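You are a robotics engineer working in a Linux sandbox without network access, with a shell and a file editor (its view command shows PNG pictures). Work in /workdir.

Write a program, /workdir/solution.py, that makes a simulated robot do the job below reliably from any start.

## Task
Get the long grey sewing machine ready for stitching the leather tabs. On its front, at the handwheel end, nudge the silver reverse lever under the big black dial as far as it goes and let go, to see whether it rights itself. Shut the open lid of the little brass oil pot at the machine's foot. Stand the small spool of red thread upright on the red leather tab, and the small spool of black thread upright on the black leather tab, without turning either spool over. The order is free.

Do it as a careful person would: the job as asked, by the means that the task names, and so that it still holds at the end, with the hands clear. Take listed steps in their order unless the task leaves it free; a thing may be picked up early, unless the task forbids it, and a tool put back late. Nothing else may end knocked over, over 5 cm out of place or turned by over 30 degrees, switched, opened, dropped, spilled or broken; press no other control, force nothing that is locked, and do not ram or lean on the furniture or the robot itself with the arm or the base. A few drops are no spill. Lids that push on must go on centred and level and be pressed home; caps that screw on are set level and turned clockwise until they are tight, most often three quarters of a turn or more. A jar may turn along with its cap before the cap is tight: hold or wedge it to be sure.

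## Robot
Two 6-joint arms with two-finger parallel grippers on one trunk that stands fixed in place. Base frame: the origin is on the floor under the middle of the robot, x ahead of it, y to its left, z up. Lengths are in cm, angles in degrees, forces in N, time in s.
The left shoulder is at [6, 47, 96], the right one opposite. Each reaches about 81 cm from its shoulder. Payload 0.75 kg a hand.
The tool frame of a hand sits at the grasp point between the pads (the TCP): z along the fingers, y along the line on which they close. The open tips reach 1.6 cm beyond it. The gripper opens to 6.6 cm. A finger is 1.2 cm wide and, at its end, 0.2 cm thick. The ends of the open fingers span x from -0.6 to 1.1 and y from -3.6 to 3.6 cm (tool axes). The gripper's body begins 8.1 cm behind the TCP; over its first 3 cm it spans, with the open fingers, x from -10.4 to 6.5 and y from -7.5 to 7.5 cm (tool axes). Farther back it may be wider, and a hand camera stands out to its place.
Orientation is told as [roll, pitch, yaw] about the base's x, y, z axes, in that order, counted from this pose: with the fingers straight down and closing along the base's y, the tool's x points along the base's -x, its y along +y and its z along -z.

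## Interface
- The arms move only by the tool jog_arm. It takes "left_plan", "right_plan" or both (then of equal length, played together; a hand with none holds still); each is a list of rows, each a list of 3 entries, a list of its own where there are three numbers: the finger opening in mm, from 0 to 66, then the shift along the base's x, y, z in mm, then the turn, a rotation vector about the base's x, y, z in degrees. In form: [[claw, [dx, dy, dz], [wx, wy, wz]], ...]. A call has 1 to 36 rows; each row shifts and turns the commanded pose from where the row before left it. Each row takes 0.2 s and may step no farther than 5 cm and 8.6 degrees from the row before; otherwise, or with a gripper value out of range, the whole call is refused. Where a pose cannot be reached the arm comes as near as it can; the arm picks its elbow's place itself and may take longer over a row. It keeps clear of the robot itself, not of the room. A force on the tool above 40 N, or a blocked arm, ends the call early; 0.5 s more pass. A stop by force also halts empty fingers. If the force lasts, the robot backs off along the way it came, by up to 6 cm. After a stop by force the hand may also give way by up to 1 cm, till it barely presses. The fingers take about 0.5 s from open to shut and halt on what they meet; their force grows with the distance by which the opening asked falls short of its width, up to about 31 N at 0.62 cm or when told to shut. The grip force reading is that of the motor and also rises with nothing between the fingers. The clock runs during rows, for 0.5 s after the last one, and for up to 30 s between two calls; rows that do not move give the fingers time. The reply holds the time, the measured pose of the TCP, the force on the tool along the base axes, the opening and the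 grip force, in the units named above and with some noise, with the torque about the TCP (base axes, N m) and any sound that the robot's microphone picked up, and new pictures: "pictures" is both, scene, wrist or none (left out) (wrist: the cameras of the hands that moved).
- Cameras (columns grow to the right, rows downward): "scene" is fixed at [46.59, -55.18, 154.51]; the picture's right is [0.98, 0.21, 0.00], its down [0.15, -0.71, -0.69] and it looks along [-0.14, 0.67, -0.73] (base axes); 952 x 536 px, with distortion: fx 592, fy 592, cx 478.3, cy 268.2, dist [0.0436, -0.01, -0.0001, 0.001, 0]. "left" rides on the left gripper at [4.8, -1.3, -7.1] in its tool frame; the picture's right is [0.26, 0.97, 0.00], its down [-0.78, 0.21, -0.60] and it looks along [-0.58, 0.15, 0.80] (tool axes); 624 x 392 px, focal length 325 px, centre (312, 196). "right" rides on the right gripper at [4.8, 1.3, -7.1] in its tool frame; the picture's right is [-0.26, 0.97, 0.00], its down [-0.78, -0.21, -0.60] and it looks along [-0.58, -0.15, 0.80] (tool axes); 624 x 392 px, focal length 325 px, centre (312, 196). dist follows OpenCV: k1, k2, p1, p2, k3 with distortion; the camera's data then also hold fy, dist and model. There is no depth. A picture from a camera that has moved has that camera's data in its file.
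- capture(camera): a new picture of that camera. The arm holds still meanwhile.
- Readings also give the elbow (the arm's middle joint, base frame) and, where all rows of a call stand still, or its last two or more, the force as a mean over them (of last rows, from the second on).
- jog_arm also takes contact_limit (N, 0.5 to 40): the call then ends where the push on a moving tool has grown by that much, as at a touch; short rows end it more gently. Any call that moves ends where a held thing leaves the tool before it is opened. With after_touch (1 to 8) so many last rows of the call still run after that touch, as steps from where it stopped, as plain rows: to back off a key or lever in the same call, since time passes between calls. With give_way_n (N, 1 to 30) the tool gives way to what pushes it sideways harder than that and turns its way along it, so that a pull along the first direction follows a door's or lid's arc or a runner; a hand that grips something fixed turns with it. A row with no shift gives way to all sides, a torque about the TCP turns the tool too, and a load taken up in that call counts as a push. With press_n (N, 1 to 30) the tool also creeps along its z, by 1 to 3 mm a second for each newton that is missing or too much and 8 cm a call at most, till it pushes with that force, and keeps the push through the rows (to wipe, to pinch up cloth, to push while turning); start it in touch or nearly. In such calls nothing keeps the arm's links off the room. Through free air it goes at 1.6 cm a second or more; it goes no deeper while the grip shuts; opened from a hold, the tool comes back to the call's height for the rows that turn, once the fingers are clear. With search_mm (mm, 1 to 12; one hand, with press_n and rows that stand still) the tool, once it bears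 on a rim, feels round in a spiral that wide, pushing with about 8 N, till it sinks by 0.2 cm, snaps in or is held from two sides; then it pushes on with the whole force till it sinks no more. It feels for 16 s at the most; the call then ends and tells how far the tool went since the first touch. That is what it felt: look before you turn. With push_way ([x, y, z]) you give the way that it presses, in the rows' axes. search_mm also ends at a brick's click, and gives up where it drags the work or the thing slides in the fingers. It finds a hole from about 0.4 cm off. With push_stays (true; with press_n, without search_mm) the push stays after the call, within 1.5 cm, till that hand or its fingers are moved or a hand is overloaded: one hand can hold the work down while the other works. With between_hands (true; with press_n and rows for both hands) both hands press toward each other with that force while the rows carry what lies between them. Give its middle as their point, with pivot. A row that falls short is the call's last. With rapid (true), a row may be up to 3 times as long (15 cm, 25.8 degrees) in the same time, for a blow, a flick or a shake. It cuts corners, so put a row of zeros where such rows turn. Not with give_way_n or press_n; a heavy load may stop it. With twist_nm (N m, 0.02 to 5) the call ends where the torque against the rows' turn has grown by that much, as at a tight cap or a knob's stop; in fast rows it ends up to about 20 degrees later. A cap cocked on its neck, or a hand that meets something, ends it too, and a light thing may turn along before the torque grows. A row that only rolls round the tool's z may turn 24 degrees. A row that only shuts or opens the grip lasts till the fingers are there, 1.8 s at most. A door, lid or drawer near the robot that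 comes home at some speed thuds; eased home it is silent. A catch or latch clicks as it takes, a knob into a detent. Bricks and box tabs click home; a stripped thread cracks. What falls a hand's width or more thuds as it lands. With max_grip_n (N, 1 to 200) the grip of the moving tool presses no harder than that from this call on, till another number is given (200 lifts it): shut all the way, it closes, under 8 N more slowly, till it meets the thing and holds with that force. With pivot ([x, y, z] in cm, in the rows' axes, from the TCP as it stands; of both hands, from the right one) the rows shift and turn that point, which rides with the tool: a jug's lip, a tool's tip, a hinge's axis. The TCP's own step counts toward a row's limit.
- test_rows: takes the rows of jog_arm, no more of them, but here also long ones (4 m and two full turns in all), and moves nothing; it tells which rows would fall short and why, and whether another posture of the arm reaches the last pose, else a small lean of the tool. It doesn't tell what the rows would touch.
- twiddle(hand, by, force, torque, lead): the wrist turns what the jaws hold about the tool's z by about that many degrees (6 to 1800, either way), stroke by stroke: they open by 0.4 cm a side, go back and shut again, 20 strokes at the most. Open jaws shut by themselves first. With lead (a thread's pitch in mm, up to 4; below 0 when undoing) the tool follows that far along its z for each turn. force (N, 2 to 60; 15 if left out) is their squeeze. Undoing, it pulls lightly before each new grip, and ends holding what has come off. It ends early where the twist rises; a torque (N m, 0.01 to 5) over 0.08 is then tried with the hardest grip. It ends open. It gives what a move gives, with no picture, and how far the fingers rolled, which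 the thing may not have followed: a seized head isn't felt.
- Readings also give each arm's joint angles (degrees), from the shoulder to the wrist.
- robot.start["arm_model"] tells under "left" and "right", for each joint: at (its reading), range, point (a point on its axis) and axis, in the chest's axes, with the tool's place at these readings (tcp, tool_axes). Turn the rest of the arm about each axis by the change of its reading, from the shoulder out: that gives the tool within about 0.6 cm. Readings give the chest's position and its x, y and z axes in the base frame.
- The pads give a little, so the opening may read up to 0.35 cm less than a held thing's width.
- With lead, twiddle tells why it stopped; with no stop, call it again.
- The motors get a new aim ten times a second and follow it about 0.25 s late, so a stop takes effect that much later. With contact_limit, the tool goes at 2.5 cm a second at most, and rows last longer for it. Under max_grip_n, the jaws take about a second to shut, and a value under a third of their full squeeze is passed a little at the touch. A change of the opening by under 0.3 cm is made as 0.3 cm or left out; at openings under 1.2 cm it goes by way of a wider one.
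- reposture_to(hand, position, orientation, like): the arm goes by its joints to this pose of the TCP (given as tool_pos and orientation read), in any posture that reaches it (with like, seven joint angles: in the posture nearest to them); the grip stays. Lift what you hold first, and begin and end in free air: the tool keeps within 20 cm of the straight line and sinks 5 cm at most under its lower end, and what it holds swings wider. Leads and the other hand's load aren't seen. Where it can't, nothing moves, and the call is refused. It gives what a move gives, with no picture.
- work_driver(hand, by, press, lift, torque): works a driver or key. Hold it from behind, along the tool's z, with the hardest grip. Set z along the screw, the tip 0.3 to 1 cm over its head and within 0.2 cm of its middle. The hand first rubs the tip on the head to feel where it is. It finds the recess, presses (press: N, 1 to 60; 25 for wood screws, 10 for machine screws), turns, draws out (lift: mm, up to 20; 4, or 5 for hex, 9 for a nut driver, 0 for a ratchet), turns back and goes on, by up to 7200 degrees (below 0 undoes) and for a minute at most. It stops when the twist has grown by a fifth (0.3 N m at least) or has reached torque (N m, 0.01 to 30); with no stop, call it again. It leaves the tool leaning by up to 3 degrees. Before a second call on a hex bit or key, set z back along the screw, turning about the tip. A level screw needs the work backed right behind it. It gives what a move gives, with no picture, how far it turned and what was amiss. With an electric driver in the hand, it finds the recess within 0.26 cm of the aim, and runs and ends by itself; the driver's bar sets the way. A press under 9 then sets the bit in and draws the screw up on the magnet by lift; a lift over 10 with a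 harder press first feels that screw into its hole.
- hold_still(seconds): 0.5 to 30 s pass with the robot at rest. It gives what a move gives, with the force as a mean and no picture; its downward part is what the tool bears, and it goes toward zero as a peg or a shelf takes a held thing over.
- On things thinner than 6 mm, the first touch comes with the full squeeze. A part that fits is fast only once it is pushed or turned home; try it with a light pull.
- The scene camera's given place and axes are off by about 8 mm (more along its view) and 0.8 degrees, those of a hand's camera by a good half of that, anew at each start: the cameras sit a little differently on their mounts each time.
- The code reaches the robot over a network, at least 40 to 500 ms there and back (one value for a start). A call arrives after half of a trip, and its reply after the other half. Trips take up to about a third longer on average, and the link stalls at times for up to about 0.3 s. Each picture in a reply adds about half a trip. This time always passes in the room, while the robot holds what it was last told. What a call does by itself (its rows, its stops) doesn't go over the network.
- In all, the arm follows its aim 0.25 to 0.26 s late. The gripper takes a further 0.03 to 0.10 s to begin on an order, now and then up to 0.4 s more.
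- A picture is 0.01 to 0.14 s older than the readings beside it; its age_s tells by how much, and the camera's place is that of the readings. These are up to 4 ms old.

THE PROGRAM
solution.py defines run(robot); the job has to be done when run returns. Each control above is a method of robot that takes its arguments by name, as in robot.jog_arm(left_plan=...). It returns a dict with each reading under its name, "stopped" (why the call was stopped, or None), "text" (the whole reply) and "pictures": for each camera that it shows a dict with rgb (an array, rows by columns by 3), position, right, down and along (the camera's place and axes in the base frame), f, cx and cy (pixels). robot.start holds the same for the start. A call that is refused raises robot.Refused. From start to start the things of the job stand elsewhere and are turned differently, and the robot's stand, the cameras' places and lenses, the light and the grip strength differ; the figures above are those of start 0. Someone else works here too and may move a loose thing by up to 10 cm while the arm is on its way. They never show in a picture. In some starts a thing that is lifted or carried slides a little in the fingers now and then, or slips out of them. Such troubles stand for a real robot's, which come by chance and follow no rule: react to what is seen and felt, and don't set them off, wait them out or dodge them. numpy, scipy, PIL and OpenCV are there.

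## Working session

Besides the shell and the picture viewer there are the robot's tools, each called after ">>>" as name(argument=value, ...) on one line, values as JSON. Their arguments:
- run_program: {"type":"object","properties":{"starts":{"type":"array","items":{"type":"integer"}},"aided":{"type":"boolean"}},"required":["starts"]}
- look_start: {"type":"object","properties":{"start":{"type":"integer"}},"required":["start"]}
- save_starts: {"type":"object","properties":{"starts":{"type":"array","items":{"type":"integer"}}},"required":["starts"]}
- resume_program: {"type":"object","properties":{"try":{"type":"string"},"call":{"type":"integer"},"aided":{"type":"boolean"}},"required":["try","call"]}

Start 0 reads:
time_s: 0.0
left_tool_pos: [30.65, 74.02, 108.76]
left_orientation: [-1.5, 1.6, 0.1]
left_wrist_force: [-0.1, 1.0, 0.0]
left_torque: [-0.05, 0.03, -0.02]
left_gripper_width: 6.61
left_finger_force: 0.1
left_joint angles: [-47.5, 2.9, 0.0, 81.2, -0.2, 98.0, -47.4]
left_elbow: [10.99, 52.5, 125.7]
right_tool_pos: [27.22, -10.15, 109.97]
right_orientation: [-0.6, 0.3, 0.2]
right_wrist_force: [-0.4, 0.7, 0.9]
right_torque: [-0.01, 0.03, 0.02]
right_gripper_width: 6.61
right_finger_force: 0.0
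right_joint angles: [60.1, 14.8, 0.0, 62.7, 0.0, 103.2, 59.9]
right_elbow: [12.7, -35.32, 123.5]
chest position: [0.01, -0.0, 96.0]
chest axes: [[1.0, 0.0004, 0.0], [-0.0004, 1.0, 0.0], [0.0, 0.0, 1.0]]
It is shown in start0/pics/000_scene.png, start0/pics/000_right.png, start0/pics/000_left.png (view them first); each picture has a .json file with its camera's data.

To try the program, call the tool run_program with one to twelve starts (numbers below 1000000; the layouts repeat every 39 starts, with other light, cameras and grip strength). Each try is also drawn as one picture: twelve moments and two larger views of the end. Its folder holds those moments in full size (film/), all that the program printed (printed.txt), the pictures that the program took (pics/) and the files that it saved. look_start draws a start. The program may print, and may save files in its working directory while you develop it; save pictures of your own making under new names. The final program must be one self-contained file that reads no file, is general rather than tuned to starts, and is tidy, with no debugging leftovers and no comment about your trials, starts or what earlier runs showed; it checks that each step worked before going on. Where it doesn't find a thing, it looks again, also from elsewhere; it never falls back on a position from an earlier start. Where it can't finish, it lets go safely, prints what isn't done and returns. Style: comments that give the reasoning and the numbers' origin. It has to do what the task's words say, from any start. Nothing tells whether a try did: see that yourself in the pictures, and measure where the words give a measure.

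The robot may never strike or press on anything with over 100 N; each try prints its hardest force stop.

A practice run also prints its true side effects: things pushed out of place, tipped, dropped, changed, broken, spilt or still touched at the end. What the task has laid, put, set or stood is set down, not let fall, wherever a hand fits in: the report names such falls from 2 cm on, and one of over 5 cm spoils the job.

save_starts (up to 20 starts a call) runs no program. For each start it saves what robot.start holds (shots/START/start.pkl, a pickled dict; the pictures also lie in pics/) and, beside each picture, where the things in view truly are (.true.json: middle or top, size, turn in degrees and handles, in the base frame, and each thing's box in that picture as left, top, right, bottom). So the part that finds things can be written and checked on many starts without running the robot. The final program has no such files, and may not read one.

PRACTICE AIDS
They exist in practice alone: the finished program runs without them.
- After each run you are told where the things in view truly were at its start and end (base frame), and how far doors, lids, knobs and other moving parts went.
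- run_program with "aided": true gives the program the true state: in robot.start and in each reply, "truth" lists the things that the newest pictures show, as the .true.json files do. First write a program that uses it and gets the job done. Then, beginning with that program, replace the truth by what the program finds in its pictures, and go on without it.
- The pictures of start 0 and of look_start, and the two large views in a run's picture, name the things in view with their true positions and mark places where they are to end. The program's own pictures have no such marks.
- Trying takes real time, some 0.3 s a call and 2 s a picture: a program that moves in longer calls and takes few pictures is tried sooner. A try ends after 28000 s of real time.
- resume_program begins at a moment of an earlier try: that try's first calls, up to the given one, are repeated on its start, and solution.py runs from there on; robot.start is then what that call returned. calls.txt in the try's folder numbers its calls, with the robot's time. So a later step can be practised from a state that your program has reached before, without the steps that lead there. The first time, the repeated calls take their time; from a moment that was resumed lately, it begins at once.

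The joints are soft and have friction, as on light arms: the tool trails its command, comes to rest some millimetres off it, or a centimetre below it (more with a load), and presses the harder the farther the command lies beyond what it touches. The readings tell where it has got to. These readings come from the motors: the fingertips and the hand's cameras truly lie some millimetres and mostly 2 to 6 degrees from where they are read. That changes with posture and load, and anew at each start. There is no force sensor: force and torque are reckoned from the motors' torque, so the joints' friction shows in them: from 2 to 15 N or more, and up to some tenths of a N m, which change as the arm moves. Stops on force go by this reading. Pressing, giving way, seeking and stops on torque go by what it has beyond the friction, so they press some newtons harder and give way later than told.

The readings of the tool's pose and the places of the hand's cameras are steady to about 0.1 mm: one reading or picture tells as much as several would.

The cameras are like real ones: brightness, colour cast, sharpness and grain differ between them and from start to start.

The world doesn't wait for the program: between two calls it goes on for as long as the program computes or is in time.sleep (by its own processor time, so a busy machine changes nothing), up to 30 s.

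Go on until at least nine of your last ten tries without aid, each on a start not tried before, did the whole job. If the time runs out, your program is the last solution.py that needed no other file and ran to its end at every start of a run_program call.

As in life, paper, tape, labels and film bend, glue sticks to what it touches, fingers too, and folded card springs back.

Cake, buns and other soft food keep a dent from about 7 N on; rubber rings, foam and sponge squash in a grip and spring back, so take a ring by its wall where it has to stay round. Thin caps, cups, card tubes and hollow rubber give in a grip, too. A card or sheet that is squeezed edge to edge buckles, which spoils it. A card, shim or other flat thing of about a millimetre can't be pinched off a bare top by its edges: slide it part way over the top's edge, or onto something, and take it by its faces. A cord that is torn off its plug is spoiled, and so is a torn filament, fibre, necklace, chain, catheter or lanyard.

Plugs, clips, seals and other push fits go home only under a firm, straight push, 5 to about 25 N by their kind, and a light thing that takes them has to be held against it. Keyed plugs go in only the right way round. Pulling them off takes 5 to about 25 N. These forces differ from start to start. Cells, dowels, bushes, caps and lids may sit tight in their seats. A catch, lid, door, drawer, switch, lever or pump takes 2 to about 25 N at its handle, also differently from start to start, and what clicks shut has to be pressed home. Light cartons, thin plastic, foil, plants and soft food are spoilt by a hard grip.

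```bash
cd /workdir; ls -laR . | head -50; for f in start0/pics/*.json; do echo $f; cat $f; echo; done; nproc; free -g; python3 -c "import cv2, scipy, numpy; print(cv2.__version__, scipy.__version__, numpy.__version__)"; pip list 2>/dev/null
```

```text
.:
total 16
drwxr-xr-x  4 agent agent 4096 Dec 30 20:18 .
drwxr-xr-x 22 root  root  4096 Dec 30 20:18 ..
drwxr-xr-x  2 agent agent 4096 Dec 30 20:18 pics
drwxr-xr-x  3 agent agent 4096 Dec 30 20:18 start0

./pics:
total 8
drwxr-xr-x 2 agent agent 4096 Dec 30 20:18 .
drwxr-xr-x 4 agent agent 4096 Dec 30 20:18 ..

./start0:
total 12
drwxr-xr-x 3 agent agent 4096 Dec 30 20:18 .
drwxr-xr-x 4 agent agent 4096 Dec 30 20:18 ..
drwxr-xr-x 2 agent agent 4096 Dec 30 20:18 pics

./start0/pics:
total 1308
drwxr-xr-x 2 agent agent   4096 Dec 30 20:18 .
drwxr-xr-x 3 agent agent   4096 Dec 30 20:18 ..
-rw-r--r-- 1 agent agent    196 Jan  1  1970 000_left.json
-rw-r--r-- 1 agent agent 311133 Jan  1  1970 000_left.png
-rw-r--r-- 1 agent agent    197 Jan  1  1970 000_right.json
-rw-r--r-- 1 agent agent 267382 Jan  1  1970 000_right.png
-rw-r--r-- 1 agent agent    271 Jan  1  1970 000_scene.json
-rw-r--r-- 1 agent agent 735518 Jan  1  1970 000_scene.png
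start0/pics/000_left.json
{"position": [26.02, 72.94, 115.99], "right": [-0.2587, 0.9658, -0.0171], "down": [0.7912, 0.222, 0.5698], "along": [0.5542, 0.1338, -0.8216], "f": 324.7, "cx": 312.0, "cy": 196.0, "age_s": 0.024}
start0/pics/000_right.json
{"position": [22.42, -8.81, 117.12], "right": [0.2532, 0.9674, -0.0115], "down": [0.7799, -0.197, 0.5941], "along": [0.5724, -0.1594, -0.8042], "f": 324.7, "cx": 312.0, "cy": 196.0, "age_s": 0.034}
start0/pics/000_scene.json
{"position": [46.59, -55.18, 154.51], "right": [0.9777, 0.2098, 0.0], "down": [0.1528, -0.7123, -0.685], "along": [-0.1437, 0.6698, -0.7285], "f": 592.0, "cx": 478.3, "cy": 268.2, "fy": 592.0, "dist": [0.0436, -0.01, -0.0001, 0.001, 0], "model": "radial", "age_s": 0.054}
2
               total        used        free      shared  buff/cache   available
Mem:               3           0           3           0           0           3
Swap:              0           0           0
4.12.0 1.16.1 2.3.5
```

View /workdir/start0/pics/000_scene.png

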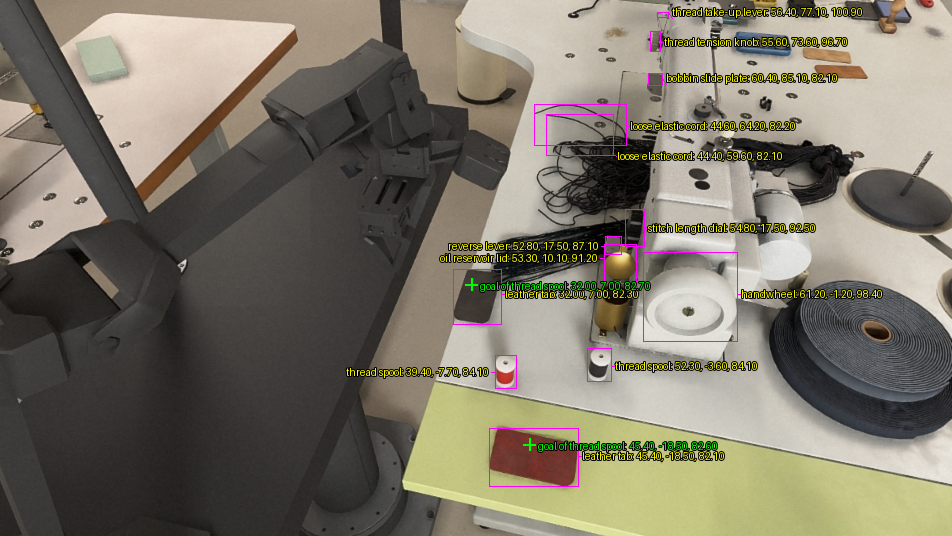

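View /workdir/start0/pics/000_right.png

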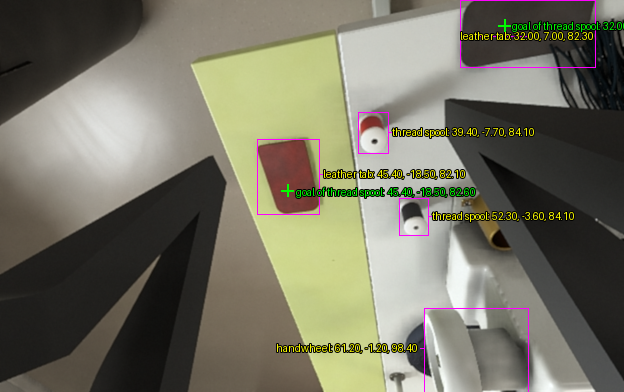

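View /workdir/start0/pics/000_left.png

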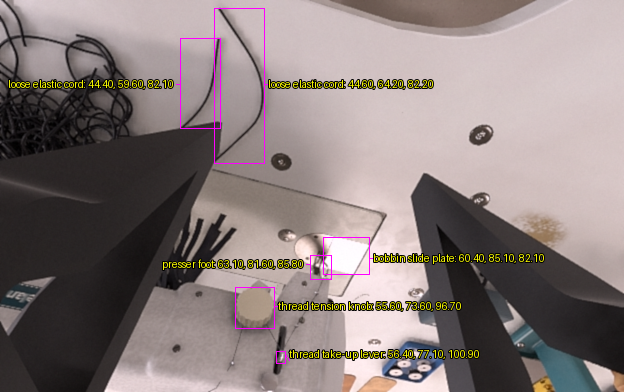

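>>> save_starts(starts=[0,1,2,3,4,5,6,7,8,9,10,11,12,13,14,15,16,17,18,19])

```text
shots/0: start.pkl, pics/000_scene.true.json, pics/000_right.true.json, pics/000_left.true.json
shots/1: start.pkl, pics/000_scene.true.json, pics/000_right.true.json, pics/000_left.true.json
shots/2: start.pkl, pics/000_scene.true.json, pics/000_right.true.json, pics/000_left.true.json
shots/3: start.pkl, pics/000_scene.true.json, pics/000_right.true.json, pics/000_left.true.json
shots/4: start.pkl, pics/000_scene.true.json, pics/000_right.true.json, pics/000_left.true.json
shots/5: start.pkl, pics/000_scene.true.json, pics/000_right.true.json, pics/000_left.true.json
shots/6: start.pkl, pics/000_scene.true.json, pics/000_right.true.json, pics/000_left.true.json
shots/7: start.pkl, pics/000_scene.true.json, pics/000_right.true.json, pics/000_left.true.json
shots/8: start.pkl, pics/000_scene.true.json, pics/000_right.true.json, pics/000_left.true.json
shots/9: start.pkl, pics/000_scene.true.json, pics/000_right.true.json, pics/000_left.true.json
shots/10: start.pkl, pics/000_scene.true.json, pics/000_right.true.json, pics/000_left.true.json
shots/11: start.pkl, pics/000_scene.true.json, pics/000_right.true.json, pics/000_left.true.json
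shots/12: start.pkl, pics/000_scene.true.json, pics/000_right.true.json, pics/000_left.true.json
shots/13: start.pkl, pics/000_scene.true.json, pics/000_right.true.json, pics/000_left.true.json
shots/14: start.pkl, pics/000_scene.true.json, pics/000_right.true.json, pics/000_left.true.json
shots/15: start.pkl, pics/000_scene.true.json, pics/000_right.true.json, pics/000_left.true.json
shots/16: start.pkl, pics/000_scene.true.json, pics/000_right.true.json, pics/000_left.true.json
shots/17: start.pkl, pics/000_scene.true.json, pics/000_right.true.json, pics/000_left.true.json
shots/18: start.pkl, pics/000_scene.true.json, pics/000_right.true.json, pics/000_left.true.json
shots/19: start.pkl, pics/000_scene.true.json, pics/000_right.true.json, pics/000_left.true.json
```

```bash
cd /workdir; ls -R shots | head -40; ls pics | head
```

```text
shots:
0
1
10
11
12
13
14
15
16
17
18
19
2
3
4
5
6
7
8
9

shots/0:
pics
start.pkl

shots/0/pics:
000_left.json
000_left.png
000_left.true.json
000_right.json
000_right.png
000_right.true.json
000_scene.json
000_scene.png
000_scene.true.json

shots/1:
pics
start.pkl
```

```bash
cd /workdir; cat shots/0/pics/000_scene.true.json; echo; python3 -c "
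import pickle
d=pickle.load(open('shots/0/start.pkl','rb'))
for k,v in d.items():
    if k=='pictures':
        for c,p in v.items(): print(c,{a:(b if a!='rgb' else b.shape) for a,b in p.items()})
    else: print(k,repr(v))
"
```

```text
{"time_s": 0.0, "things": [{"name": "reverse lever", "centre": [52.8, 17.5, 87.1], "handles": [[52.2, 18.5, 87.5]], "moves": "turns", "axis": [0.0, -1.0, 0.0], "pivot": [58.0, 15.0, 87.0], "now": -0.0, "shut_open": [0.0, 22.0], "box": [605, 236, 621, 254]}, {"name": "oil reservoir lid", "centre": [53.3, 10.1, 91.2], "handles": [[53.3, 11.1, 93.9]], "moves": "turns", "axis": [-1.0, 0.0, 0.0], "pivot": [53.3, 9.2, 88.6], "now": 110.0, "shut_open": [0.0, 110.0], "box": [604, 244, 636, 283]}, {"name": "thread spool", "centre": [39.4, -7.7, 84.1], "size": [2.8, 2.8, 4.3], "yaw": 25.0, "tilt": 0, "foot_top_z": [82.0, 86.3], "box": [495, 355, 516, 388]}, {"name": "leather tab", "centre": [45.4, -18.5, 82.1], "size": [6.0, 11.0, 0.3], "yaw": -90.0, "tilt": 0, "foot_top_z": [82.0, 82.3], "box": [489, 428, 578, 486]}, {"name": "thread spool", "centre": [52.3, -3.6, 84.1], "size": [2.8, 2.8, 4.3], "yaw": 166.0, "tilt": 0, "foot_top_z": [82.0, 86.3], "box": [587, 348, 611, 381]}, {"name": "leather tab", "centre": [32.0, 7.0, 82.3], "size": [6.0, 11.0, 0.3], "yaw": -180.0, "tilt": 2, "foot_top_z": [82.0, 82.6], "box": [453, 269, 501, 324]}, {"name": "thread take-up lever", "centre": [56.4, 77.1, 100.9], "moves": "turns", "axis": [0.0, -1.0, 0.0], "pivot": [59.5, 77.1, 99.8], "now": 0.0, "shut_open": [0.0, 45.0], "box": [657, 12, 668, 17]}, {"name": "thread tension knob", "centre": [55.6, 73.6, 96.7], "handles": [[55.6, 73.6, 96.7]], "moves": "turns", "axis": [1.0, 0.0, 0.0], "pivot": [56.3, 73.6, 96.7], "now": 120.0, "shut_open": [0.0, 240.0], "box":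 [650, 31, 660, 51]}, {"name": "loose elastic cord", "centre": [44.6, 64.2, 82.2], "corners": [[32.3, 63.5, 82.1], [52.5, 54.3, 82.3], [52.5, 60.6, 82.3], [38.5, 68.7, 82.1]], "top_z": 82.3, "box": [534, 104, 626, 145]}, {"name": "loose elastic cord", "centre": [44.4, 59.6, 82.1], "corners": [[35.0, 63.7, 82.1], [50.6, 51.4, 82.2], [50.6, 51.4, 82.2], [35.0, 63.7, 82.1]], "top_z": 82.2, "box": [546, 114, 613, 155]}, {"name": "handwheel", "centre": [61.2, -1.2, 98.4], "handles": [[61.2, -2.5, 98.4]], "moves": "turns", "axis": [0.0, 1.0, 0.0], "pivot": [61.2, -0.9, 98.4], "now": 0.0, "shut_open": [0.0, 360.0], "box": [643, 252, 737, 341]}, {"name": "presser foot", "centre": [63.1, 81.6, 85.8], "moves": "slides", "axis": [0.0, 0.0, 1.0], "now": 0.79, "shut_open": [0.0, 1.1]}, {"name": "bobbin slide plate", "centre": [60.4, 85.1, 82.1], "handles": [[60.4, 87.0, 82.2]], "moves": "slides", "axis": [0.0, 1.0, 0.0], "now": 0.0, "shut_open": [0.0, 5.0], "box": [648, 73, 662, 85]}, {"name": "stitch length dial", "centre": [54.8, 17.5, 92.5], "handles": [[54.8, 17.5, 92.5]], "moves": "turns", "axis": [1.0, 0.0, 0.0], "pivot": [55.7, 17.5, 92.5], "now": 60.0, "shut_open": [0.0, 120.0], "box": [625, 209, 644, 246]}]}
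stopped None
text 'time_s: 0.0\nleft_tool_pos: [30.65, 74.02, 108.76]\nleft_orientation: [-1.5, 1.6, 0.1]\nleft_wrist_force: [-0.1, 1.0, 0.0]\nleft_torque: [-0.05, 0.03, -0.02]\nleft_gripper_width: 6.61\nleft_finger_force: 0.1\nleft_joint angles: [-47.5, 2.9, 0.0, 81.2, -0.2, 98.0, -47.4]\nleft_elbow: [10.99, 52.5, 125.7]\nright_tool_pos: [27.22, -10.15, 109.97]\nright_orientation: [-0.6, 0.3, 0.2]\nright_wrist_force: [-0.4, 0.7, 0.9]\nright_torque: [-0.01, 0.03, 0.02]\nright_gripper_width: 6.61\nright_finger_force: 0.0\nright_joint angles: [60.1, 14.8, 0.0, 62.7, 0.0, 103.2, 59.9]\nright_elbow: [12.7, -35.32, 123.5]\nchest position: [0.01, -0.0, 96.0]\nchest axes: [[1.0, 0.0004, 0.0], [-0.0004, 1.0, 0.0], [0.0, 0.0, 1.0]]'
time_s 0.0
left_tool_pos [30.65, 74.02, 108.76]
left_orientation [-1.5, 1.6, 0.1]
left_wrist_force [-0.1, 1.0, 0.0]
left_torque [-0.05, 0.03, -0.02]
left_gripper_width 6.61
left_finger_force 0.1
left_joint angles [-47.5, 2.9, 0.0, 81.2, -0.2, 98.0, -47.4]
left_elbow [10.99, 52.5, 125.7]
right_tool_pos [27.22, -10.15, 109.97]
right_orientation [-0.6, 0.3, 0.2]
right_wrist_force [-0.4, 0.7, 0.9]
right_torque [-0.01, 0.03, 0.02]
right_gripper_width 6.61
right_finger_force 0.0
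right_joint angles [60.1, 14.8, 0.0, 62.7, 0.0, 103.2, 59.9]
right_elbow [12.7, -35.32, 123.5]
chest position [0.01, -0.0, 96.0]
chest axes [[1.0, 0.0004, 0.0], [-0.0004, 1.0, 0.0], [0.0, 0.0, 1.0]]
scene {'position': array([ 46.59, -55.18, 154.51]), 'right': array([0.9777, 0.2098, 0.    ]), 'down': array([ 0.1528, -0.7123, -0.685 ]), 'along': array([-0.1437,  0.6698, -0.7285]), 'f': 592.0, 'cx': 478.3, 'cy': 268.2, 'fy': 592.0, 'dist': array([ 0.0436, -0.01  , -0.0001,  0.001 ,  0.    ]), 'model': 'radial', 'age_s': 0.054, 'rgb': (536, 952, 3)}
right {'position': array([ 22.42,  -8.81, 117.12]), 'right': array([ 0.2532,  0.9674, -0.0115]), 'down': array([ 0.7799, -0.197 ,  0.5941]), 'along': array([ 0.5724, -0.1594, -0.8042]), 'f': 324.7, 'cx': 312.0, 'cy': 196.0, 'age_s': 0.034, 'rgb': (392, 624, 3)}
left {'position': array([ 26.02,  72.94, 115.99]), 'right': array([-0.2587,  0.9658, -0.0171]), 'down': array([0.7912, 0.222 , 0.5698]), 'along': array([ 0.5542,  0.1338, -0.8216]), 'f': 324.7, 'cx': 312.0, 'cy': 196.0, 'age_s': 0.024, 'rgb': (392, 624, 3)}
arm_model {'left': {'at': [-47.48, 2.94, 0.0, 81.23, -0.21, 97.99, -47.41], 'range': [[-175.0, 175.0], [-104.0, 70.0], [0.0, 0.0], [2.0, 178.0], [-175.0, 175.0], [-105.0, 126.0], [-175.0, 175.0]], 'point': [[6.0, 47.0, -4.8], [6.0, 47.0, 0.0], [6.0, 47.0, 0.0], [11.06, 52.52, 29.65], [24.51, 67.18, 31.69], [31.23, 74.51, 32.7], [30.94, 74.25, 22.23]], 'axis': [[0.0, 0.0, -1.0], [-0.737, 0.6759, 0.0], [0.0, 0.0, 0.0], [-0.737, 0.6759, 0.0], [-0.6724, -0.7332, -0.1015], [-0.7372, 0.6756, 0.0036], [0.0282, 0.0254, 0.9993]], 'slides': [False, False, False, False, False, False, False], 'tcp': [30.68, 74.01, 12.74], 'tool_axes': [[-0.9996, -0.002, 0.0274], [-0.0027, 0.9997, -0.0253], [-0.0274, -0.0254, -0.9993]]}, 'right': {'at':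 [60.07, 14.85, 0.0, 62.7, 0.01, 103.15, 59.87], 'range': [[-175.0, 175.0], [-104.0, 70.0], [0.0, 0.0], [2.0, 178.0], [-175.0, 175.0], [-105.0, 126.0], [-175.0, 175.0]], 'point': [[6.0, -47.0, -4.81], [6.0, -47.0, 0.0], [6.0, -47.0, 0.0], [12.71, -35.35, 27.47], [22.45, -18.43, 31.79], [27.33, -9.96, 33.94], [27.26, -10.07, 23.47]], 'axis': [[0.0, 0.0, 1.0], [-0.8666, 0.499, 0.0], [0.0, 0.0, 0.0], [-0.8666, 0.499, 0.0], [0.4872, 0.8462, 0.2157], [-0.8666, 0.499, 0.0001], [-0.0062, -0.0105, -0.9999]], 'slides': [False, False, False, False, False, False, False], 'tcp': [27.21, -10.17, 13.97], 'tool_axes': [[-1.0, -0.0026, 0.0054], [-0.0027, 0.9999, -0.0105], [-0.0054, -0.0105, -0.9999]]}}
```

>>> save_starts(starts=[20,21,22,23,24,25])

```text
shots/20: start.pkl, pics/000_scene.true.json, pics/000_right.true.json, pics/000_left.true.json
shots/21: start.pkl, pics/000_scene.true.json, pics/000_right.true.json, pics/000_left.true.json
shots/22: start.pkl, pics/000_scene.true.json, pics/000_right.true.json, pics/000_left.true.json
shots/23: start.pkl, pics/000_scene.true.json, pics/000_right.true.json, pics/000_left.true.json
shots/24: start.pkl, pics/000_scene.true.json, pics/000_right.true.json, pics/000_left.true.json
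shots/25: start.pkl, pics/000_scene.true.json, pics/000_right.true.json, pics/000_left.true.json
```

```bash
cd /workdir; mkdir -p dev view; cat > dev/tab.py <<'E'
import json,pickle,glob
for s in range(26):
    t=json.load(open(f'shots/{s}/pics/000_scene.true.json'))['things']
    d=pickle.load(open(f'shots/{s}/start.pkl','rb'))
    print(s,'cam',d['pictures']['scene']['position'],d['pictures']['scene']['along'],d['pictures']['scene']['f'],d['pictures']['scene']['rgb'].shape,'R',d['right_tool_pos'],'L',d['left_tool_pos'],d['chest position'])
    for x in t:
        if x['name'] in('reverse lever','oil reservoir lid'): print('    ',x['name'],x['centre'],x['handles'],x['axis'],x['pivot'],x['now'],x['shut_open'],x.get('box'))
        if x['name'] in('thread spool','leather tab'): print('    ',x['name'],x['centre'],x['size'],x['yaw'],x['tilt'],x['foot_top_z'])
E
python3 dev/tab.py
python3 -c "
from PIL import Image
for k in range(0,24,6):
    im=Image.new('RGB',(952*2,536*3))
    for i in range(6):
        im.paste(Image.open(f'shots/{k+i}/pics/000_scene.png'),((i%2)*952,(i//2)*536))
    im.save(f'view/sc{k}.png')
"
```

```text
0 cam [ 46.59 -55.18 154.51] [-0.1437  0.6698 -0.7285] 592.0 (536, 952, 3) R [27.22, -10.15, 109.97] L [30.65, 74.02, 108.76] [0.01, -0.0, 96.0]
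     reverse lever [52.8, 17.5, 87.1] [[52.2, 18.5, 87.5]] [0.0, -1.0, 0.0] [58.0, 15.0, 87.0] -0.0 [0.0, 22.0] [605, 236, 621, 254]
     oil reservoir lid [53.3, 10.1, 91.2] [[53.3, 11.1, 93.9]] [-1.0, 0.0, 0.0] [53.3, 9.2, 88.6] 110.0 [0.0, 110.0] [604, 244, 636, 283]
     thread spool [39.4, -7.7, 84.1] [2.8, 2.8, 4.3] 25.0 0 [82.0, 86.3]
     leather tab [45.4, -18.5, 82.1] [6.0, 11.0, 0.3] -90.0 0 [82.0, 82.3]
     thread spool [52.3, -3.6, 84.1] [2.8, 2.8, 4.3] 166.0 0 [82.0, 86.3]
     leather tab [32.0, 7.0, 82.3] [6.0, 11.0, 0.3] -180.0 2 [82.0, 82.6]
1 cam [ 78.82 -36.34 169.35] [-0.4367  0.4471 -0.7806] 482.3 (536, 952, 3) R [26.85, -10.88, 110.07] L [30.53, 74.09, 109.03] [0.01, -0.0, 96.0]
     reverse lever [62.8, 17.5, 87.1] [[62.2, 18.5, 87.5]] [0.0, -1.0, 0.0] [68.0, 15.0, 87.0] -0.0 [0.0, 22.0] [600, 328, 618, 351]
     oil reservoir lid [63.3, 10.1, 91.2] [[63.3, 11.1, 93.9]] [-1.0, 0.0, 0.0] [63.3, 9.2, 88.6] 110.0 [0.0, 110.0] [582, 344, 603, 371]
     thread spool [52.3, -7.0, 84.1] [2.8, 2.8, 4.3] -5.0 0 [82.0, 86.3]
     leather tab [50.0, -20.1, 82.1] [6.0, 11.0, 0.3] 20.0 0 [82.0, 82.3]
     thread spool [47.1, 6.2, 84.1] [2.8, 2.8, 4.3] -166.0 0 [82.0, 86.3]
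     leather tab [42.0, 7.0, 82.3] [6.0, 11.0, 0.3] -180.0 2 [82.0, 82.6]
2 cam [ 56.93 -71.67 188.16] [-0.1779  0.5838 -0.7922] 710.0 (536, 952, 3) R [27.69, -8.63, 109.92] L [31.05, 17.15, 110.02] [0.0, 0.01, 96.0]
     reverse lever [57.8, 17.5, 87.1] [[57.2, 18.5, 87.5]] [0.0, -1.0, 0.0] [63.0, 15.0, 87.0] -0.0 [0.0, 22.0] [616, 218, 639, 247]
     oil reservoir lid [58.3, 10.1, 91.2] [[58.3, 11.1, 93.9]] [-1.0, 0.0, 0.0] [58.3, 9.2, 88.6] 110.0 [0.0, 110.0] [611, 233, 639, 264]
     thread spool [56.6, -21.9, 84.1] [2.8, 2.8, 4.3] 98.0 0 [82.0, 86.3]
     leather tab [38.2, -16.6, 82.1] [6.0, 11.0, 0.3] -5.0 0 [82.0, 82.3]
     thread spool [53.9, -12.4, 84.1] [2.8, 2.8, 4.3] -116.0 0 [82.0, 86.3]
     leather tab [37.0, 7.0, 82.3] [6.0, 11.0, 0.3] -180.0 2 [82.0, 82.6]
3 cam [ 27.49 -90.26 175.75] [ 0.0302  0.7524 -0.658 ] 710.0 (536, 952, 3) R [27.1, -10.28, 110.02] L [30.58, 17.96, 113.64] [0.01, 0.0, 95.98]
     reverse lever [52.8, 17.5, 87.1] [[52.2, 18.5, 87.5]] [0.0, -1.0, 0.0] [58.0, 15.0, 87.0] -0.0 [0.0, 22.0] [579, 226, 592, 241]
     oil reservoir lid [53.3, 10.1, 91.2] [[53.3, 11.1, 93.9]] [-1.0, 0.0, 0.0] [53.3, 9.2, 88.6] 110.0 [0.0, 110.0] [588, 227, 613, 259]
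     thread spool [40.7, -12.4, 84.1] [2.8, 2.8, 4.3] -29.0 0 [82.0, 86.3]
     leather tab [49.1, -18.1, 82.1] [6.0, 11.0, 0.3] 165.0 0 [82.0, 82.3]
     thread spool [43.8, -7.3, 84.1] [2.8, 2.8, 4.3] 1.0 0 [82.0, 86.3]
     leather tab [32.0, 7.0, 82.3] [6.0, 11.0, 0.3] -180.0 2 [82.0, 82.6]
4 cam [ 65.04  48.52 154.11] [-0.3784 -0.538  -0.7532] 647.8 (536, 952, 3) R [28.4, -5.89, 109.98] L [27.91, 21.88, 116.25] [-0.0, 0.0, 96.0]
     reverse lever [52.8, 22.5, 87.1] [[52.2, 23.5, 87.5]] [0.0, -1.0, 0.0] [58.0, 20.0, 87.0] -0.0 [0.0, 22.0] [424, 465, 456, 505]
     oil reservoir lid [53.3, 15.1, 91.2] [[53.3, 16.1, 93.9]] [-1.0, 0.0, 0.0] [53.3, 14.2, 88.6] 110.0 [0.0, 110.0] [380, 400, 405, 421]
     thread spool [47.1, -14.2, 84.1] [2.8, 2.8, 4.3] -60.0 0 [82.0, 86.3]
     leather tab [33.2, -3.9, 82.1] [6.0, 11.0, 0.3] -6.0 0 [82.0, 82.3]
     thread spool [46.0, -1.5, 84.1] [2.8, 2.8, 4.3] 163.0 0 [82.0, 86.3]
     leather tab [32.0, 12.0, 82.3] [6.0, 11.0, 0.3] -180.0 2 [82.0, 82.6]
5 cam [ 64.13 -25.12 177.4 ] [-0.3368  0.2886 -0.8963] 709.8 (536, 952, 3) R [28.02, -7.61, 109.96] L [27.68, 76.42, 108.66] [-0.01, -0.02, 95.99]
     reverse lever [52.8, 22.5, 87.1] [[52.2, 23.5, 87.5]] [0.0, -1.0, 0.0] [58.0, 20.0, 87.0] -0.0 [0.0, 22.0] [678, 266, 707, 307]
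     oil reservoir lid [53.3, 15.1, 91.2] [[53.3, 16.1, 93.9]] [-1.0, 0.0, 0.0] [53.3, 14.2, 88.6] 110.0 [0.0, 110.0] [648, 292, 679, 327]
     thread spool [59.1, -3.3, 84.1] [2.8, 2.8, 4.3] -86.0 0 [82.0, 86.3]
     leather tab [34.8, -16.1, 82.1] [6.0, 11.0, 0.3] 75.0 0 [82.0, 82.3]
     thread spool [43.9, 7.0, 84.1] [2.8, 2.8, 4.3] 148.0 0 [82.0, 86.3]
     leather tab [32.0, 12.0, 82.3] [6.0, 11.0, 0.3] -180.0 2 [82.0, 82.6]
6 cam [ 64.59 -59.96 149.48] [-0.3788  0.6191 -0.6879] 615.4 (536, 952, 3) R [26.36, -12.0, 110.05] L [35.13, 69.0, 108.72] [0.0, -0.01, 95.99]
     reverse lever [52.8, 7.5, 87.1] [[52.2, 8.5, 87.5]] [0.0, -1.0, 0.0] [58.0, 5.0, 87.0] -0.0 [0.0, 22.0] [645, 265, 665, 285]
     oil reservoir lid [53.3, 0.1, 91.2] [[53.3, 1.1, 93.9]] [-1.0, 0.0, 0.0] [53.3, -0.8, 88.6] 110.0 [0.0, 110.0] [628, 271, 664, 316]
     thread spool [35.3, -15.4, 84.1] [2.8, 2.8, 4.3] 155.0 0 [82.0, 86.3]
     leather tab [37.9, -27.0, 82.1] [6.0, 11.0, 0.3] 77.0 0 [82.0, 82.3]
     thread spool [48.4, -5.0, 84.1] [2.8, 2.8, 4.3] 172.0 0 [82.0, 86.3]
     leather tab [32.0, -3.0, 82.3] [6.0, 11.0, 0.3] -180.0 2 [82.0, 82.6]
7 cam [ 31.07 -67.88 149.66] [ 0.0254  0.7384 -0.6739] 578.7 (536, 952, 3) R [31.66, -15.93, 110.03] L [28.04, 7.55, 109.94] [0.0, -0.01, 96.0]
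     reverse lever [52.8, 7.5, 87.1] [[52.2, 8.5, 87.5]] [0.0, -1.0, 0.0] [58.0, 5.0, 87.0] -0.0 [0.0, 22.0] [590, 223, 607, 242]
     oil reservoir lid [53.3, 0.1, 91.2] [[53.3, 1.1, 93.9]] [-1.0, 0.0, 0.0] [53.3, -0.8, 88.6] 110.0 [0.0, 110.0] [603, 224, 634, 263]
     thread spool [56.0, -22.4, 84.1] [2.8, 2.8, 4.3] 5.0 0 [82.0, 86.3]
     leather tab [36.8, -26.4, 82.1] [6.0, 11.0, 0.3] 17.0 0 [82.0, 82.3]
     thread spool [39.4, -15.9, 84.1] [2.8, 2.8, 4.3] -177.0 0 [82.0, 86.3]
     leather tab [32.0, -3.0, 82.3] [6.0, 11.0, 0.3] -180.0 2 [82.0, 82.6]
8 cam [ 67.44 -40.46 158.98] [-0.4091  0.4571 -0.7898] 653.3 (536, 952, 3) R [27.54, -9.16, 109.95] L [27.78, 8.38, 109.97] [-0.0, 0.02, 96.01]
     reverse lever [52.8, 12.5, 87.1] [[52.2, 13.5, 87.5]] [0.0, -1.0, 0.0] [58.0, 10.0, 87.0] -0.0 [0.0, 22.0] [655, 286, 679, 318]
     oil reservoir lid [53.3, 5.1, 91.2] [[53.3, 6.1, 93.9]] [-1.0, 0.0, 0.0] [53.3, 4.2, 88.6] 110.0 [0.0, 110.0] [629, 304, 662, 347]
     thread spool [46.3, -13.0, 84.1] [2.8, 2.8, 4.3] -131.0 0 [82.0, 86.3]
     leather tab [36.3, -21.8, 82.1] [6.0, 11.0, 0.3] -82.0 0 [82.0, 82.3]
     thread spool [47.8, -6.3, 84.1] [2.8, 2.8, 4.3] 100.0 0 [82.0, 86.3]
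     leather tab [32.0, 2.0, 82.3] [6.0, 11.0, 0.3] -180.0 2 [82.0, 82.6]
9 cam [-20.61 105.87 185.02] [ 0.415  -0.6518 -0.6347] 710.0 (536, 952, 3) R [30.15, -18.64, 110.1] L [35.03, 69.17, 108.7] [0.01, -0.0, 96.0]
     reverse lever [52.8, 7.5, 87.1] [[52.2, 8.5, 87.5]] [0.0, -1.0, 0.0] [58.0, 5.0, 87.0] -0.0 [0.0, 22.0] [431, 244, 450, 265]
     oil reservoir lid [53.3, 0.1, 91.2] [[53.3, 1.1, 93.9]] [-1.0, 0.0, 0.0] [53.3, -0.8, 88.6] 110.0 [0.0, 110.0] [449, 213, 466, 231]
     thread spool [52.7, -11.9, 84.1] [2.8, 2.8, 4.3] 114.0 0 [82.0, 86.3]
     leather tab [33.4, -17.0, 82.1] [6.0, 11.0, 0.3] -173.0 0 [82.0, 82.3]
     thread spool [50.5, -16.9, 84.1] [2.8, 2.8, 4.3] -20.0 0 [82.0, 86.3]
     leather tab [32.0, -3.0, 82.3] [6.0, 11.0, 0.3] -180.0 2 [82.0, 82.6]
10 cam [ 76.68 -38.58 207.22] [-0.3368  0.3101 -0.889 ] 710.0 (536, 952, 3) R [28.34, -6.28, 109.91] L [30.47, 74.14, 108.79] [-0.0, 0.0, 95.99]
     reverse lever [52.8, 17.5, 87.1] [[52.2, 18.5, 87.5]] [0.0, -1.0, 0.0] [58.0, 15.0, 87.0] -0.0 [0.0, 22.0] [619, 281, 637, 304]
     oil reservoir lid [53.3, 10.1, 91.2] [[53.3, 11.1, 93.9]] [-1.0, 0.0, 0.0] [53.3, 9.2, 88.6] 110.0 [0.0, 110.0] [594, 301, 615, 326]
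     thread spool [56.4, -4.0, 84.1] [2.8, 2.8, 4.3] -122.0 0 [82.0, 86.3]
     leather tab [38.9, -16.8, 82.1] [6.0, 11.0, 0.3] 17.0 0 [82.0, 82.3]
     thread spool [36.3, -5.7, 84.1] [2.8, 2.8, 4.3] 173.0 0 [82.0, 86.3]
     leather tab [32.0, 7.0, 82.3] [6.0, 11.0, 0.3] -180.0 2 [82.0, 82.6]
11 cam [ 71.7   67.87 173.48] [-0.3263 -0.5737 -0.7512] 710.0 (536, 952, 3) R [28.63, -4.92, 109.86] L [22.36, 68.31, 111.74] [-0.01, 0.02, 96.01]
     reverse lever [57.8, 22.5, 87.1] [[57.2, 23.5, 87.5]] [0.0, -1.0, 0.0] [63.0, 20.0, 87.0] -0.0 [0.0, 22.0] [400, 425, 425, 457]
     oil reservoir lid [58.3, 15.1, 91.2] [[58.3, 16.1, 93.9]] [-1.0, 0.0, 0.0] [58.3, 14.2, 88.6] 110.0 [0.0, 110.0] [369, 372, 393, 389]
     thread spool [55.8, -2.1, 84.1] [2.8, 2.8, 4.3] -89.0 0 [82.0, 86.3]
     leather tab [42.3, -4.5, 82.1] [6.0, 11.0, 0.3] 99.0 0 [82.0, 82.3]
     thread spool [53.9, -7.8, 84.1] [2.8, 2.8, 4.3] 47.0 0 [82.0, 86.3]
     leather tab [37.0, 12.0, 82.3] [6.0, 11.0, 0.3] -180.0 2 [82.0, 82.6]
12 cam [ 76.93 -22.92 177.87] [-0.3627  0.2511 -0.8975] 694.9 (536, 952, 3) R [28.0, -7.6, 109.89] L [31.42, 73.28, 108.85] [-0.02, -0.02, 96.0]
     reverse lever [62.8, 17.5, 87.1] [[62.2, 18.5, 87.5]] [0.0, -1.0, 0.0] [68.0, 15.0, 87.0] -0.0 [0.0, 22.0] [650, 316, 678, 353]
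     oil reservoir lid [63.3, 10.1, 91.2] [[63.3, 11.1, 93.9]] [-1.0, 0.0, 0.0] [63.3, 9.2, 88.6] 110.0 [0.0, 110.0] [615, 340, 644, 372]
     thread spool [62.1, -12.5, 84.1] [2.8, 2.8, 4.3] 17.0 0 [82.0, 86.3]
     leather tab [45.4, -19.4, 82.1] [6.0, 11.0, 0.3] -17.0 0 [82.0, 82.3]
     thread spool [55.4, -5.5, 84.1] [2.8, 2.8, 4.3] 39.0 0 [82.0, 86.3]
     leather tab [42.0, 7.0, 82.3] [6.0, 11.0, 0.3] -180.0 2 [82.0, 82.6]
13 cam [ 30.07  64.2  142.64] [ 0.0362 -0.808  -0.588 ] 710.0 (536, 952, 3) R [28.04, -7.29, 109.91] L [26.18, 12.51, 114.08] [0.0, -0.03, 95.99]
     reverse lever [52.8, 17.5, 87.1] [[52.2, 18.5, 87.5]] [0.0, -1.0, 0.0] [58.0, 15.0, 87.0] -0.0 [0.0, 22.0] [263, 421, 298, 470]
     oil reservoir lid [53.3, 10.1, 91.2] [[53.3, 11.1, 93.9]] [-1.0, 0.0, 0.0] [53.3, 9.2, 88.6] 110.0 [0.0, 110.0] [267, 350, 312, 379]
     thread spool [35.5, -21.1, 84.1] [2.8, 2.8, 4.3] 59.0 0 [82.0, 86.3]
     leather tab [34.0, -9.0, 82.1] [6.0, 11.0, 0.3] -90.0 0 [82.0, 82.3]
     thread spool [42.3, -4.4, 84.1] [2.8, 2.8, 4.3] -103.0 0 [82.0, 86.3]
     leather tab [32.0, 7.0, 82.3] [6.0, 11.0, 0.3] -180.0 2 [82.0, 82.6]
14 cam [ 50.9   61.93 143.83] [-0.2314 -0.7414 -0.6299] 710.0 (536, 952, 3) R [27.02, -10.56, 110.05] L [29.72, 19.32, 110.12] [-0.01, -0.01, 96.0]
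     reverse lever [52.8, 17.5, 87.1] [[52.2, 18.5, 87.5]] [0.0, -1.0, 0.0] [58.0, 15.0, 87.0] -0.0 [0.0, 22.0] [302, 435, 341, 485]
     oil reservoir lid [53.3, 10.1, 91.2] [[53.3, 11.1, 93.9]] [-1.0, 0.0, 0.0] [53.3, 9.2, 88.6] 110.0 [0.0, 110.0] [274, 358, 323, 388]
     thread spool [54.3, -16.3, 84.1] [2.8, 2.8, 4.3] 77.0 0 [82.0, 86.3]
     leather tab [40.5, -7.8, 82.1] [6.0, 11.0, 0.3] 29.0 0 [82.0, 82.3]
     thread spool [45.1, 5.7, 84.1] [2.8, 2.8, 4.3] 21.0 0 [82.0, 86.3]
     leather tab [32.0, 7.0, 82.3] [6.0, 11.0, 0.3] -180.0 2 [82.0, 82.6]
15 cam [ 53.41  58.53 145.  ] [-0.2708 -0.7124 -0.6475] 710.0 (536, 952, 3) R [26.75, -11.19, 110.06] L [26.51, 11.82, 110.05] [-0.0, 0.01, 96.0]
     reverse lever [52.8, 17.5, 87.1] [[52.2, 18.5, 87.5]] [0.0, -1.0, 0.0] [58.0, 15.0, 87.0] -0.0 [0.0, 22.0] [315, 447, 357, 498]
     oil reservoir lid [53.3, 10.1, 91.2] [[53.3, 11.1, 93.9]] [-1.0, 0.0, 0.0] [53.3, 9.2, 88.6] 110.0 [0.0, 110.0] [282, 371, 330, 399]
     thread spool [50.5, -10.9, 84.1] [2.8, 2.8, 4.3] 77.0 0 [82.0, 86.3]
     leather tab [42.4, -15.1, 82.1] [6.0, 11.0, 0.3] 153.0 0 [82.0, 82.3]
     thread spool [40.2, -4.9, 84.1] [2.8, 2.8, 4.3] -42.0 0 [82.0, 86.3]
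     leather tab [32.0, 7.0, 82.3] [6.0, 11.0, 0.3] -180.0 2 [82.0, 82.6]
16 cam [ 46.88  95.   166.71] [-0.1363 -0.7944 -0.5919] 710.0 (536, 952, 3) R [27.29, -9.84, 110.0] L [31.2, 73.41, 108.85] [-0.0, -0.0, 96.01]
     reverse lever [52.8, 17.5, 87.1] [[52.2, 18.5, 87.5]] [0.0, -1.0, 0.0] [58.0, 15.0, 87.0] -0.0 [0.0, 22.0] [345, 380, 365, 408]
     oil reservoir lid [53.3, 10.1, 91.2] [[53.3, 11.1, 93.9]] [-1.0, 0.0, 0.0] [53.3, 9.2, 88.6] 110.0 [0.0, 110.0] [331, 331, 361, 351]
     thread spool [50.3, -19.6, 84.1] [2.8, 2.8, 4.3] 126.0 0 [82.0, 86.3]
     leather tab [38.6, -17.1, 82.1] [6.0, 11.0, 0.3] 30.0 0 [82.0, 82.3]
     thread spool [35.0, -1.8, 84.1] [2.8, 2.8, 4.3] 72.0 0 [82.0, 86.3]
     leather tab [32.0, 7.0, 82.3] [6.0, 11.0, 0.3] -180.0 2 [82.0, 82.6]
17 cam [ 59.73  41.47 158.93] [-0.285  -0.5189 -0.806 ] 661.7 (536, 952, 3) R [27.17, -10.26, 110.0] L [30.8, 17.52, 110.06] [-0.0, -0.0, 96.0]
     reverse lever [52.8, 17.5, 87.1] [[52.2, 18.5, 87.5]] [0.0, -1.0, 0.0] [58.0, 15.0, 87.0] -0.0 [0.0, 22.0] [410, 460, 448, 504]
     oil reservoir lid [53.3, 10.1, 91.2] [[53.3, 11.1, 93.9]] [-1.0, 0.0, 0.0] [53.3, 9.2, 88.6] 110.0 [0.0, 110.0] [369, 398, 406, 419]
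     thread spool [48.7, -17.9, 84.1] [2.8, 2.8, 4.3] 46.0 0 [82.0, 86.3]
     leather tab [39.7, -20.9, 82.1] [6.0, 11.0, 0.3] 99.0 0 [82.0, 82.3]
     thread spool [48.4, -5.4, 84.1] [2.8, 2.8, 4.3] 159.0 0 [82.0, 86.3]
     leather tab [32.0, 7.0, 82.3] [6.0, 11.0, 0.3] -180.0 2 [82.0, 82.6]
18 cam [ 62.22  49.99 149.41] [-0.381  -0.6097 -0.695 ] 632.5 (536, 952, 3) R [27.46, -9.37, 109.97] L [29.98, 18.9, 110.04] [-0.0, -0.02, 96.0]
     reverse lever [52.8, 17.5, 87.1] [[52.2, 18.5, 87.5]] [0.0, -1.0, 0.0] [58.0, 15.0, 87.0] -0.0 [0.0, 22.0] [380, 481, 416, 524]
     oil reservoir lid [53.3, 10.1, 91.2] [[53.3, 11.1, 93.9]] [-1.0, 0.0, 0.0] [53.3, 9.2, 88.6] 110.0 [0.0, 110.0] [337, 413, 372, 436]
     thread spool [31.8, -10.7, 84.1] [2.8, 2.8, 4.3] 49.0 0 [82.0, 86.3]
     leather tab [34.1, -19.1, 82.1] [6.0, 11.0, 0.3] -163.0 0 [82.0, 82.3]
     thread spool [53.5, 0.3, 84.1] [2.8, 2.8, 4.3] 103.0 0 [82.0, 86.3]
     leather tab [32.0, 7.0, 82.3] [6.0, 11.0, 0.3] -180.0 2 [82.0, 82.6]
19 cam [ 28.39 -57.94 146.64] [ 0.0268  0.7785 -0.627 ] 591.6 (536, 952, 3) R [28.68, -4.47, 109.97] L [36.03, 27.44, 110.12] [-0.01, 0.01, 96.01]
     reverse lever [52.8, 22.5, 87.1] [[52.2, 23.5, 87.5]] [0.0, -1.0, 0.0] [58.0, 20.0, 87.0] -0.0 [0.0, 22.0] [593, 231, 610, 249]
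     oil reservoir lid [53.3, 15.1, 91.2] [[53.3, 16.1, 93.9]] [-1.0, 0.0, 0.0] [53.3, 14.2, 88.6] 110.0 [0.0, 110.0] [607, 229, 637, 267]
     thread spool [32.9, -5.6, 84.1] [2.8, 2.8, 4.3] 25.0 0 [82.0, 86.3]
     leather tab [34.9, -14.6, 82.1] [6.0, 11.0, 0.3] -81.0 0 [82.0, 82.3]
     thread spool [35.8, 2.8, 84.1] [2.8, 2.8, 4.3] 176.0 0 [82.0, 86.3]
     leather tab [32.0, 12.0, 82.3] [6.0, 11.0, 0.3] -180.0 2 [82.0, 82.6]
20 cam [-49.43 -43.19 181.76] [ 0.6998  0.3017 -0.6475] 710.0 (536, 952, 3) R [29.05, -20.28, 115.11] L [36.05, 67.8, 108.48] [0.01, 0.0, 96.0]
     reverse lever [52.8, 7.5, 87.1] [[52.2, 8.5, 87.5]] [0.0, -1.0, 0.0] [58.0, 5.0, 87.0] -0.0 [0.0, 22.0] [432, 251, 466, 263]
     oil reservoir lid [53.3, 0.1, 91.2] [[53.3, 1.1, 93.9]] [-1.0, 0.0, 0.0] [53.3, -0.8, 88.6] 110.0 [0.0, 110.0] [475, 235, 488, 263]
     thread spool [54.1, -18.0, 84.1] [2.8, 2.8, 4.3] -113.0 0 [82.0, 86.3]
     leather tab [34.0, -19.9, 82.1] [6.0, 11.0, 0.3] -68.0 0 [82.0, 82.3]
     thread spool [40.4, -27.8, 84.1] [2.8, 2.8, 4.3] -171.0 0 [82.0, 86.3]
     leather tab [32.0, -3.0, 82.3] [6.0, 11.0, 0.3] -180.0 2 [82.0, 82.6]
21 cam [  1.3  -99.23 155.55] [ 0.2283  0.8409 -0.4908] 710.0 (536, 952, 3) R [27.7, -8.61, 109.94] L [30.65, 17.76, 110.01] [-0.0, -0.0, 96.0]
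     reverse lever [52.8, 17.5, 87.1] [[52.2, 18.5, 87.5]] [0.0, -1.0, 0.0] [58.0, 15.0, 87.0] -0.0 [0.0, 22.0] [552, 243, 574, 259]
     oil reservoir lid [53.3, 10.1, 91.2] [[53.3, 11.1, 93.9]] [-1.0, 0.0, 0.0] [53.3, 9.2, 88.6] 110.0 [0.0, 110.0] [571, 233, 594, 266]
     thread spool [40.7, -21.0, 84.1] [2.8, 2.8, 4.3] -69.0 0 [82.0, 86.3]
     leather tab [34.2, -19.3, 82.1] [6.0, 11.0, 0.3] 18.0 0 [82.0, 82.3]
     thread spool [41.3, -14.1, 84.1] [2.8, 2.8, 4.3] 128.0 0 [82.0, 86.3]
     leather tab [32.0, 7.0, 82.3] [6.0, 11.0, 0.3] -180.0 2 [82.0, 82.6]
22 cam [ 56.49 -41.14 163.76] [-0.2224  0.4869 -0.8447] 642.5 (536, 952, 3) R [27.92, -7.87, 112.14] L [30.57, 17.95, 110.08] [0.0, 0.0, 96.0]
     reverse lever [52.8, 17.5, 87.1] [[52.2, 18.5, 87.5]] [0.0, -1.0, 0.0] [58.0, 15.0, 87.0] -0.0 [0.0, 22.0] [622, 223, 649, 265]
     oil reservoir lid [53.3, 10.1, 91.2] [[53.3, 11.1, 93.9]] [-1.0, 0.0, 0.0] [53.3, 9.2, 88.6] 110.0 [0.0, 110.0] [609, 246, 644, 285]
     thread spool [45.5, -21.7, 84.1] [2.8, 2.8, 4.3] 94.0 0 [82.0, 86.3]
     leather tab [45.5, -12.8, 82.1] [6.0, 11.0, 0.3] 19.0 0 [82.0, 82.3]
     thread spool [44.9, 6.8, 84.1] [2.8, 2.8, 4.3] -109.0 0 [82.0, 86.3]
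     leather tab [32.0, 7.0, 82.3] [6.0, 11.0, 0.3] -180.0 2 [82.0, 82.6]
23 cam [ 22.19 -71.04 145.56] [ 0.2121  0.7813 -0.587 ] 659.8 (536, 952, 3) R [30.59, -17.96, 110.08] L [28.11, 7.11, 109.98] [-0.02, 0.01, 95.97]
     reverse lever [52.8, 7.5, 87.1] [[52.2, 8.5, 87.5]] [0.0, -1.0, 0.0] [58.0, 5.0, 87.0] -0.0 [0.0, 22.0] [518, 237, 539, 259]
     oil reservoir lid [53.3, 0.1, 91.2] [[53.3, 1.1, 93.9]] [-1.0, 0.0, 0.0] [53.3, -0.8, 88.6] 110.0 [0.0, 110.0] [539, 231, 570, 274]
     thread spool [42.7, -29.3, 84.1] [2.8, 2.8, 4.3] -95.0 0 [82.0, 86.3]
     leather tab [35.8, -18.1, 82.1] [6.0, 11.0, 0.3] -38.0 0 [82.0, 82.3]
     thread spool [45.0, -9.5, 84.1] [2.8, 2.8, 4.3] -50.0 0 [82.0, 86.3]
     leather tab [32.0, -3.0, 82.3] [6.0, 11.0, 0.3] -180.0 2 [82.0, 82.6]
24 cam [ 67.84 -36.77 167.2 ] [-0.3628  0.4118 -0.836 ] 684.9 (536, 952, 3) R [26.44, -11.94, 110.1] L [26.38, 64.51, 111.89] [-0.01, -0.0, 96.0]
     reverse lever [52.8, 12.5, 87.1] [[52.2, 13.5, 87.5]] [0.0, -1.0, 0.0] [58.0, 10.0, 87.0] -0.0 [0.0, 22.0] [624, 282, 649, 317]
     oil reservoir lid [53.3, 5.1, 91.2] [[53.3, 6.1, 93.9]] [-1.0, 0.0, 0.0] [53.3, 4.2, 88.6] 110.0 [0.0, 110.0] [597, 307, 628, 345]
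     thread spool [38.1, -27.2, 84.1] [2.8, 2.8, 4.3] -51.0 0 [82.0, 86.3]
     leather tab [34.4, -10.6, 82.1] [6.0, 11.0, 0.3] -35.0 0 [82.0, 82.3]
     thread spool [51.9, -12.9, 84.1] [2.8, 2.8, 4.3] -33.0 0 [82.0, 86.3]
     leather tab [32.0, 2.0, 82.3] [6.0, 11.0, 0.3] -180.0 2 [82.0, 82.6]
25 cam [ 58.9   59.16 141.5 ] [-0.2727 -0.7486 -0.6043] 710.0 (536, 952, 3) R [26.85, -11.02, 110.04] L [31.38, 16.51, 110.09] [0.01, -0.02, 95.98]
     reverse lever [57.8, 12.5, 87.1] [[57.2, 13.5, 87.5]] [0.0, -1.0, 0.0] [63.0, 10.0, 87.0] -0.0 [0.0, 22.0] [325, 444, 363, 490]
     oil reservoir lid [58.3, 5.1, 91.2] [[58.3, 6.1, 93.9]] [-1.0, 0.0, 0.0] [58.3, 4.2, 88.6] 110.0 [0.0, 110.0] [292, 368, 339, 399]
     thread spool [58.0, -21.9, 84.1] [2.8, 2.8, 4.3] -41.0 0 [82.0, 86.3]
     leather tab [43.8, -7.5, 82.1] [6.0, 11.0, 0.3] -79.0 0 [82.0, 82.3]
     thread spool [53.2, -10.9, 84.1] [2.8, 2.8, 4.3] 27.0 0 [82.0, 86.3]
     leather tab [37.0, 2.0, 82.3] [6.0, 11.0, 0.3] -180.0 2 [82.0, 82.6]
```

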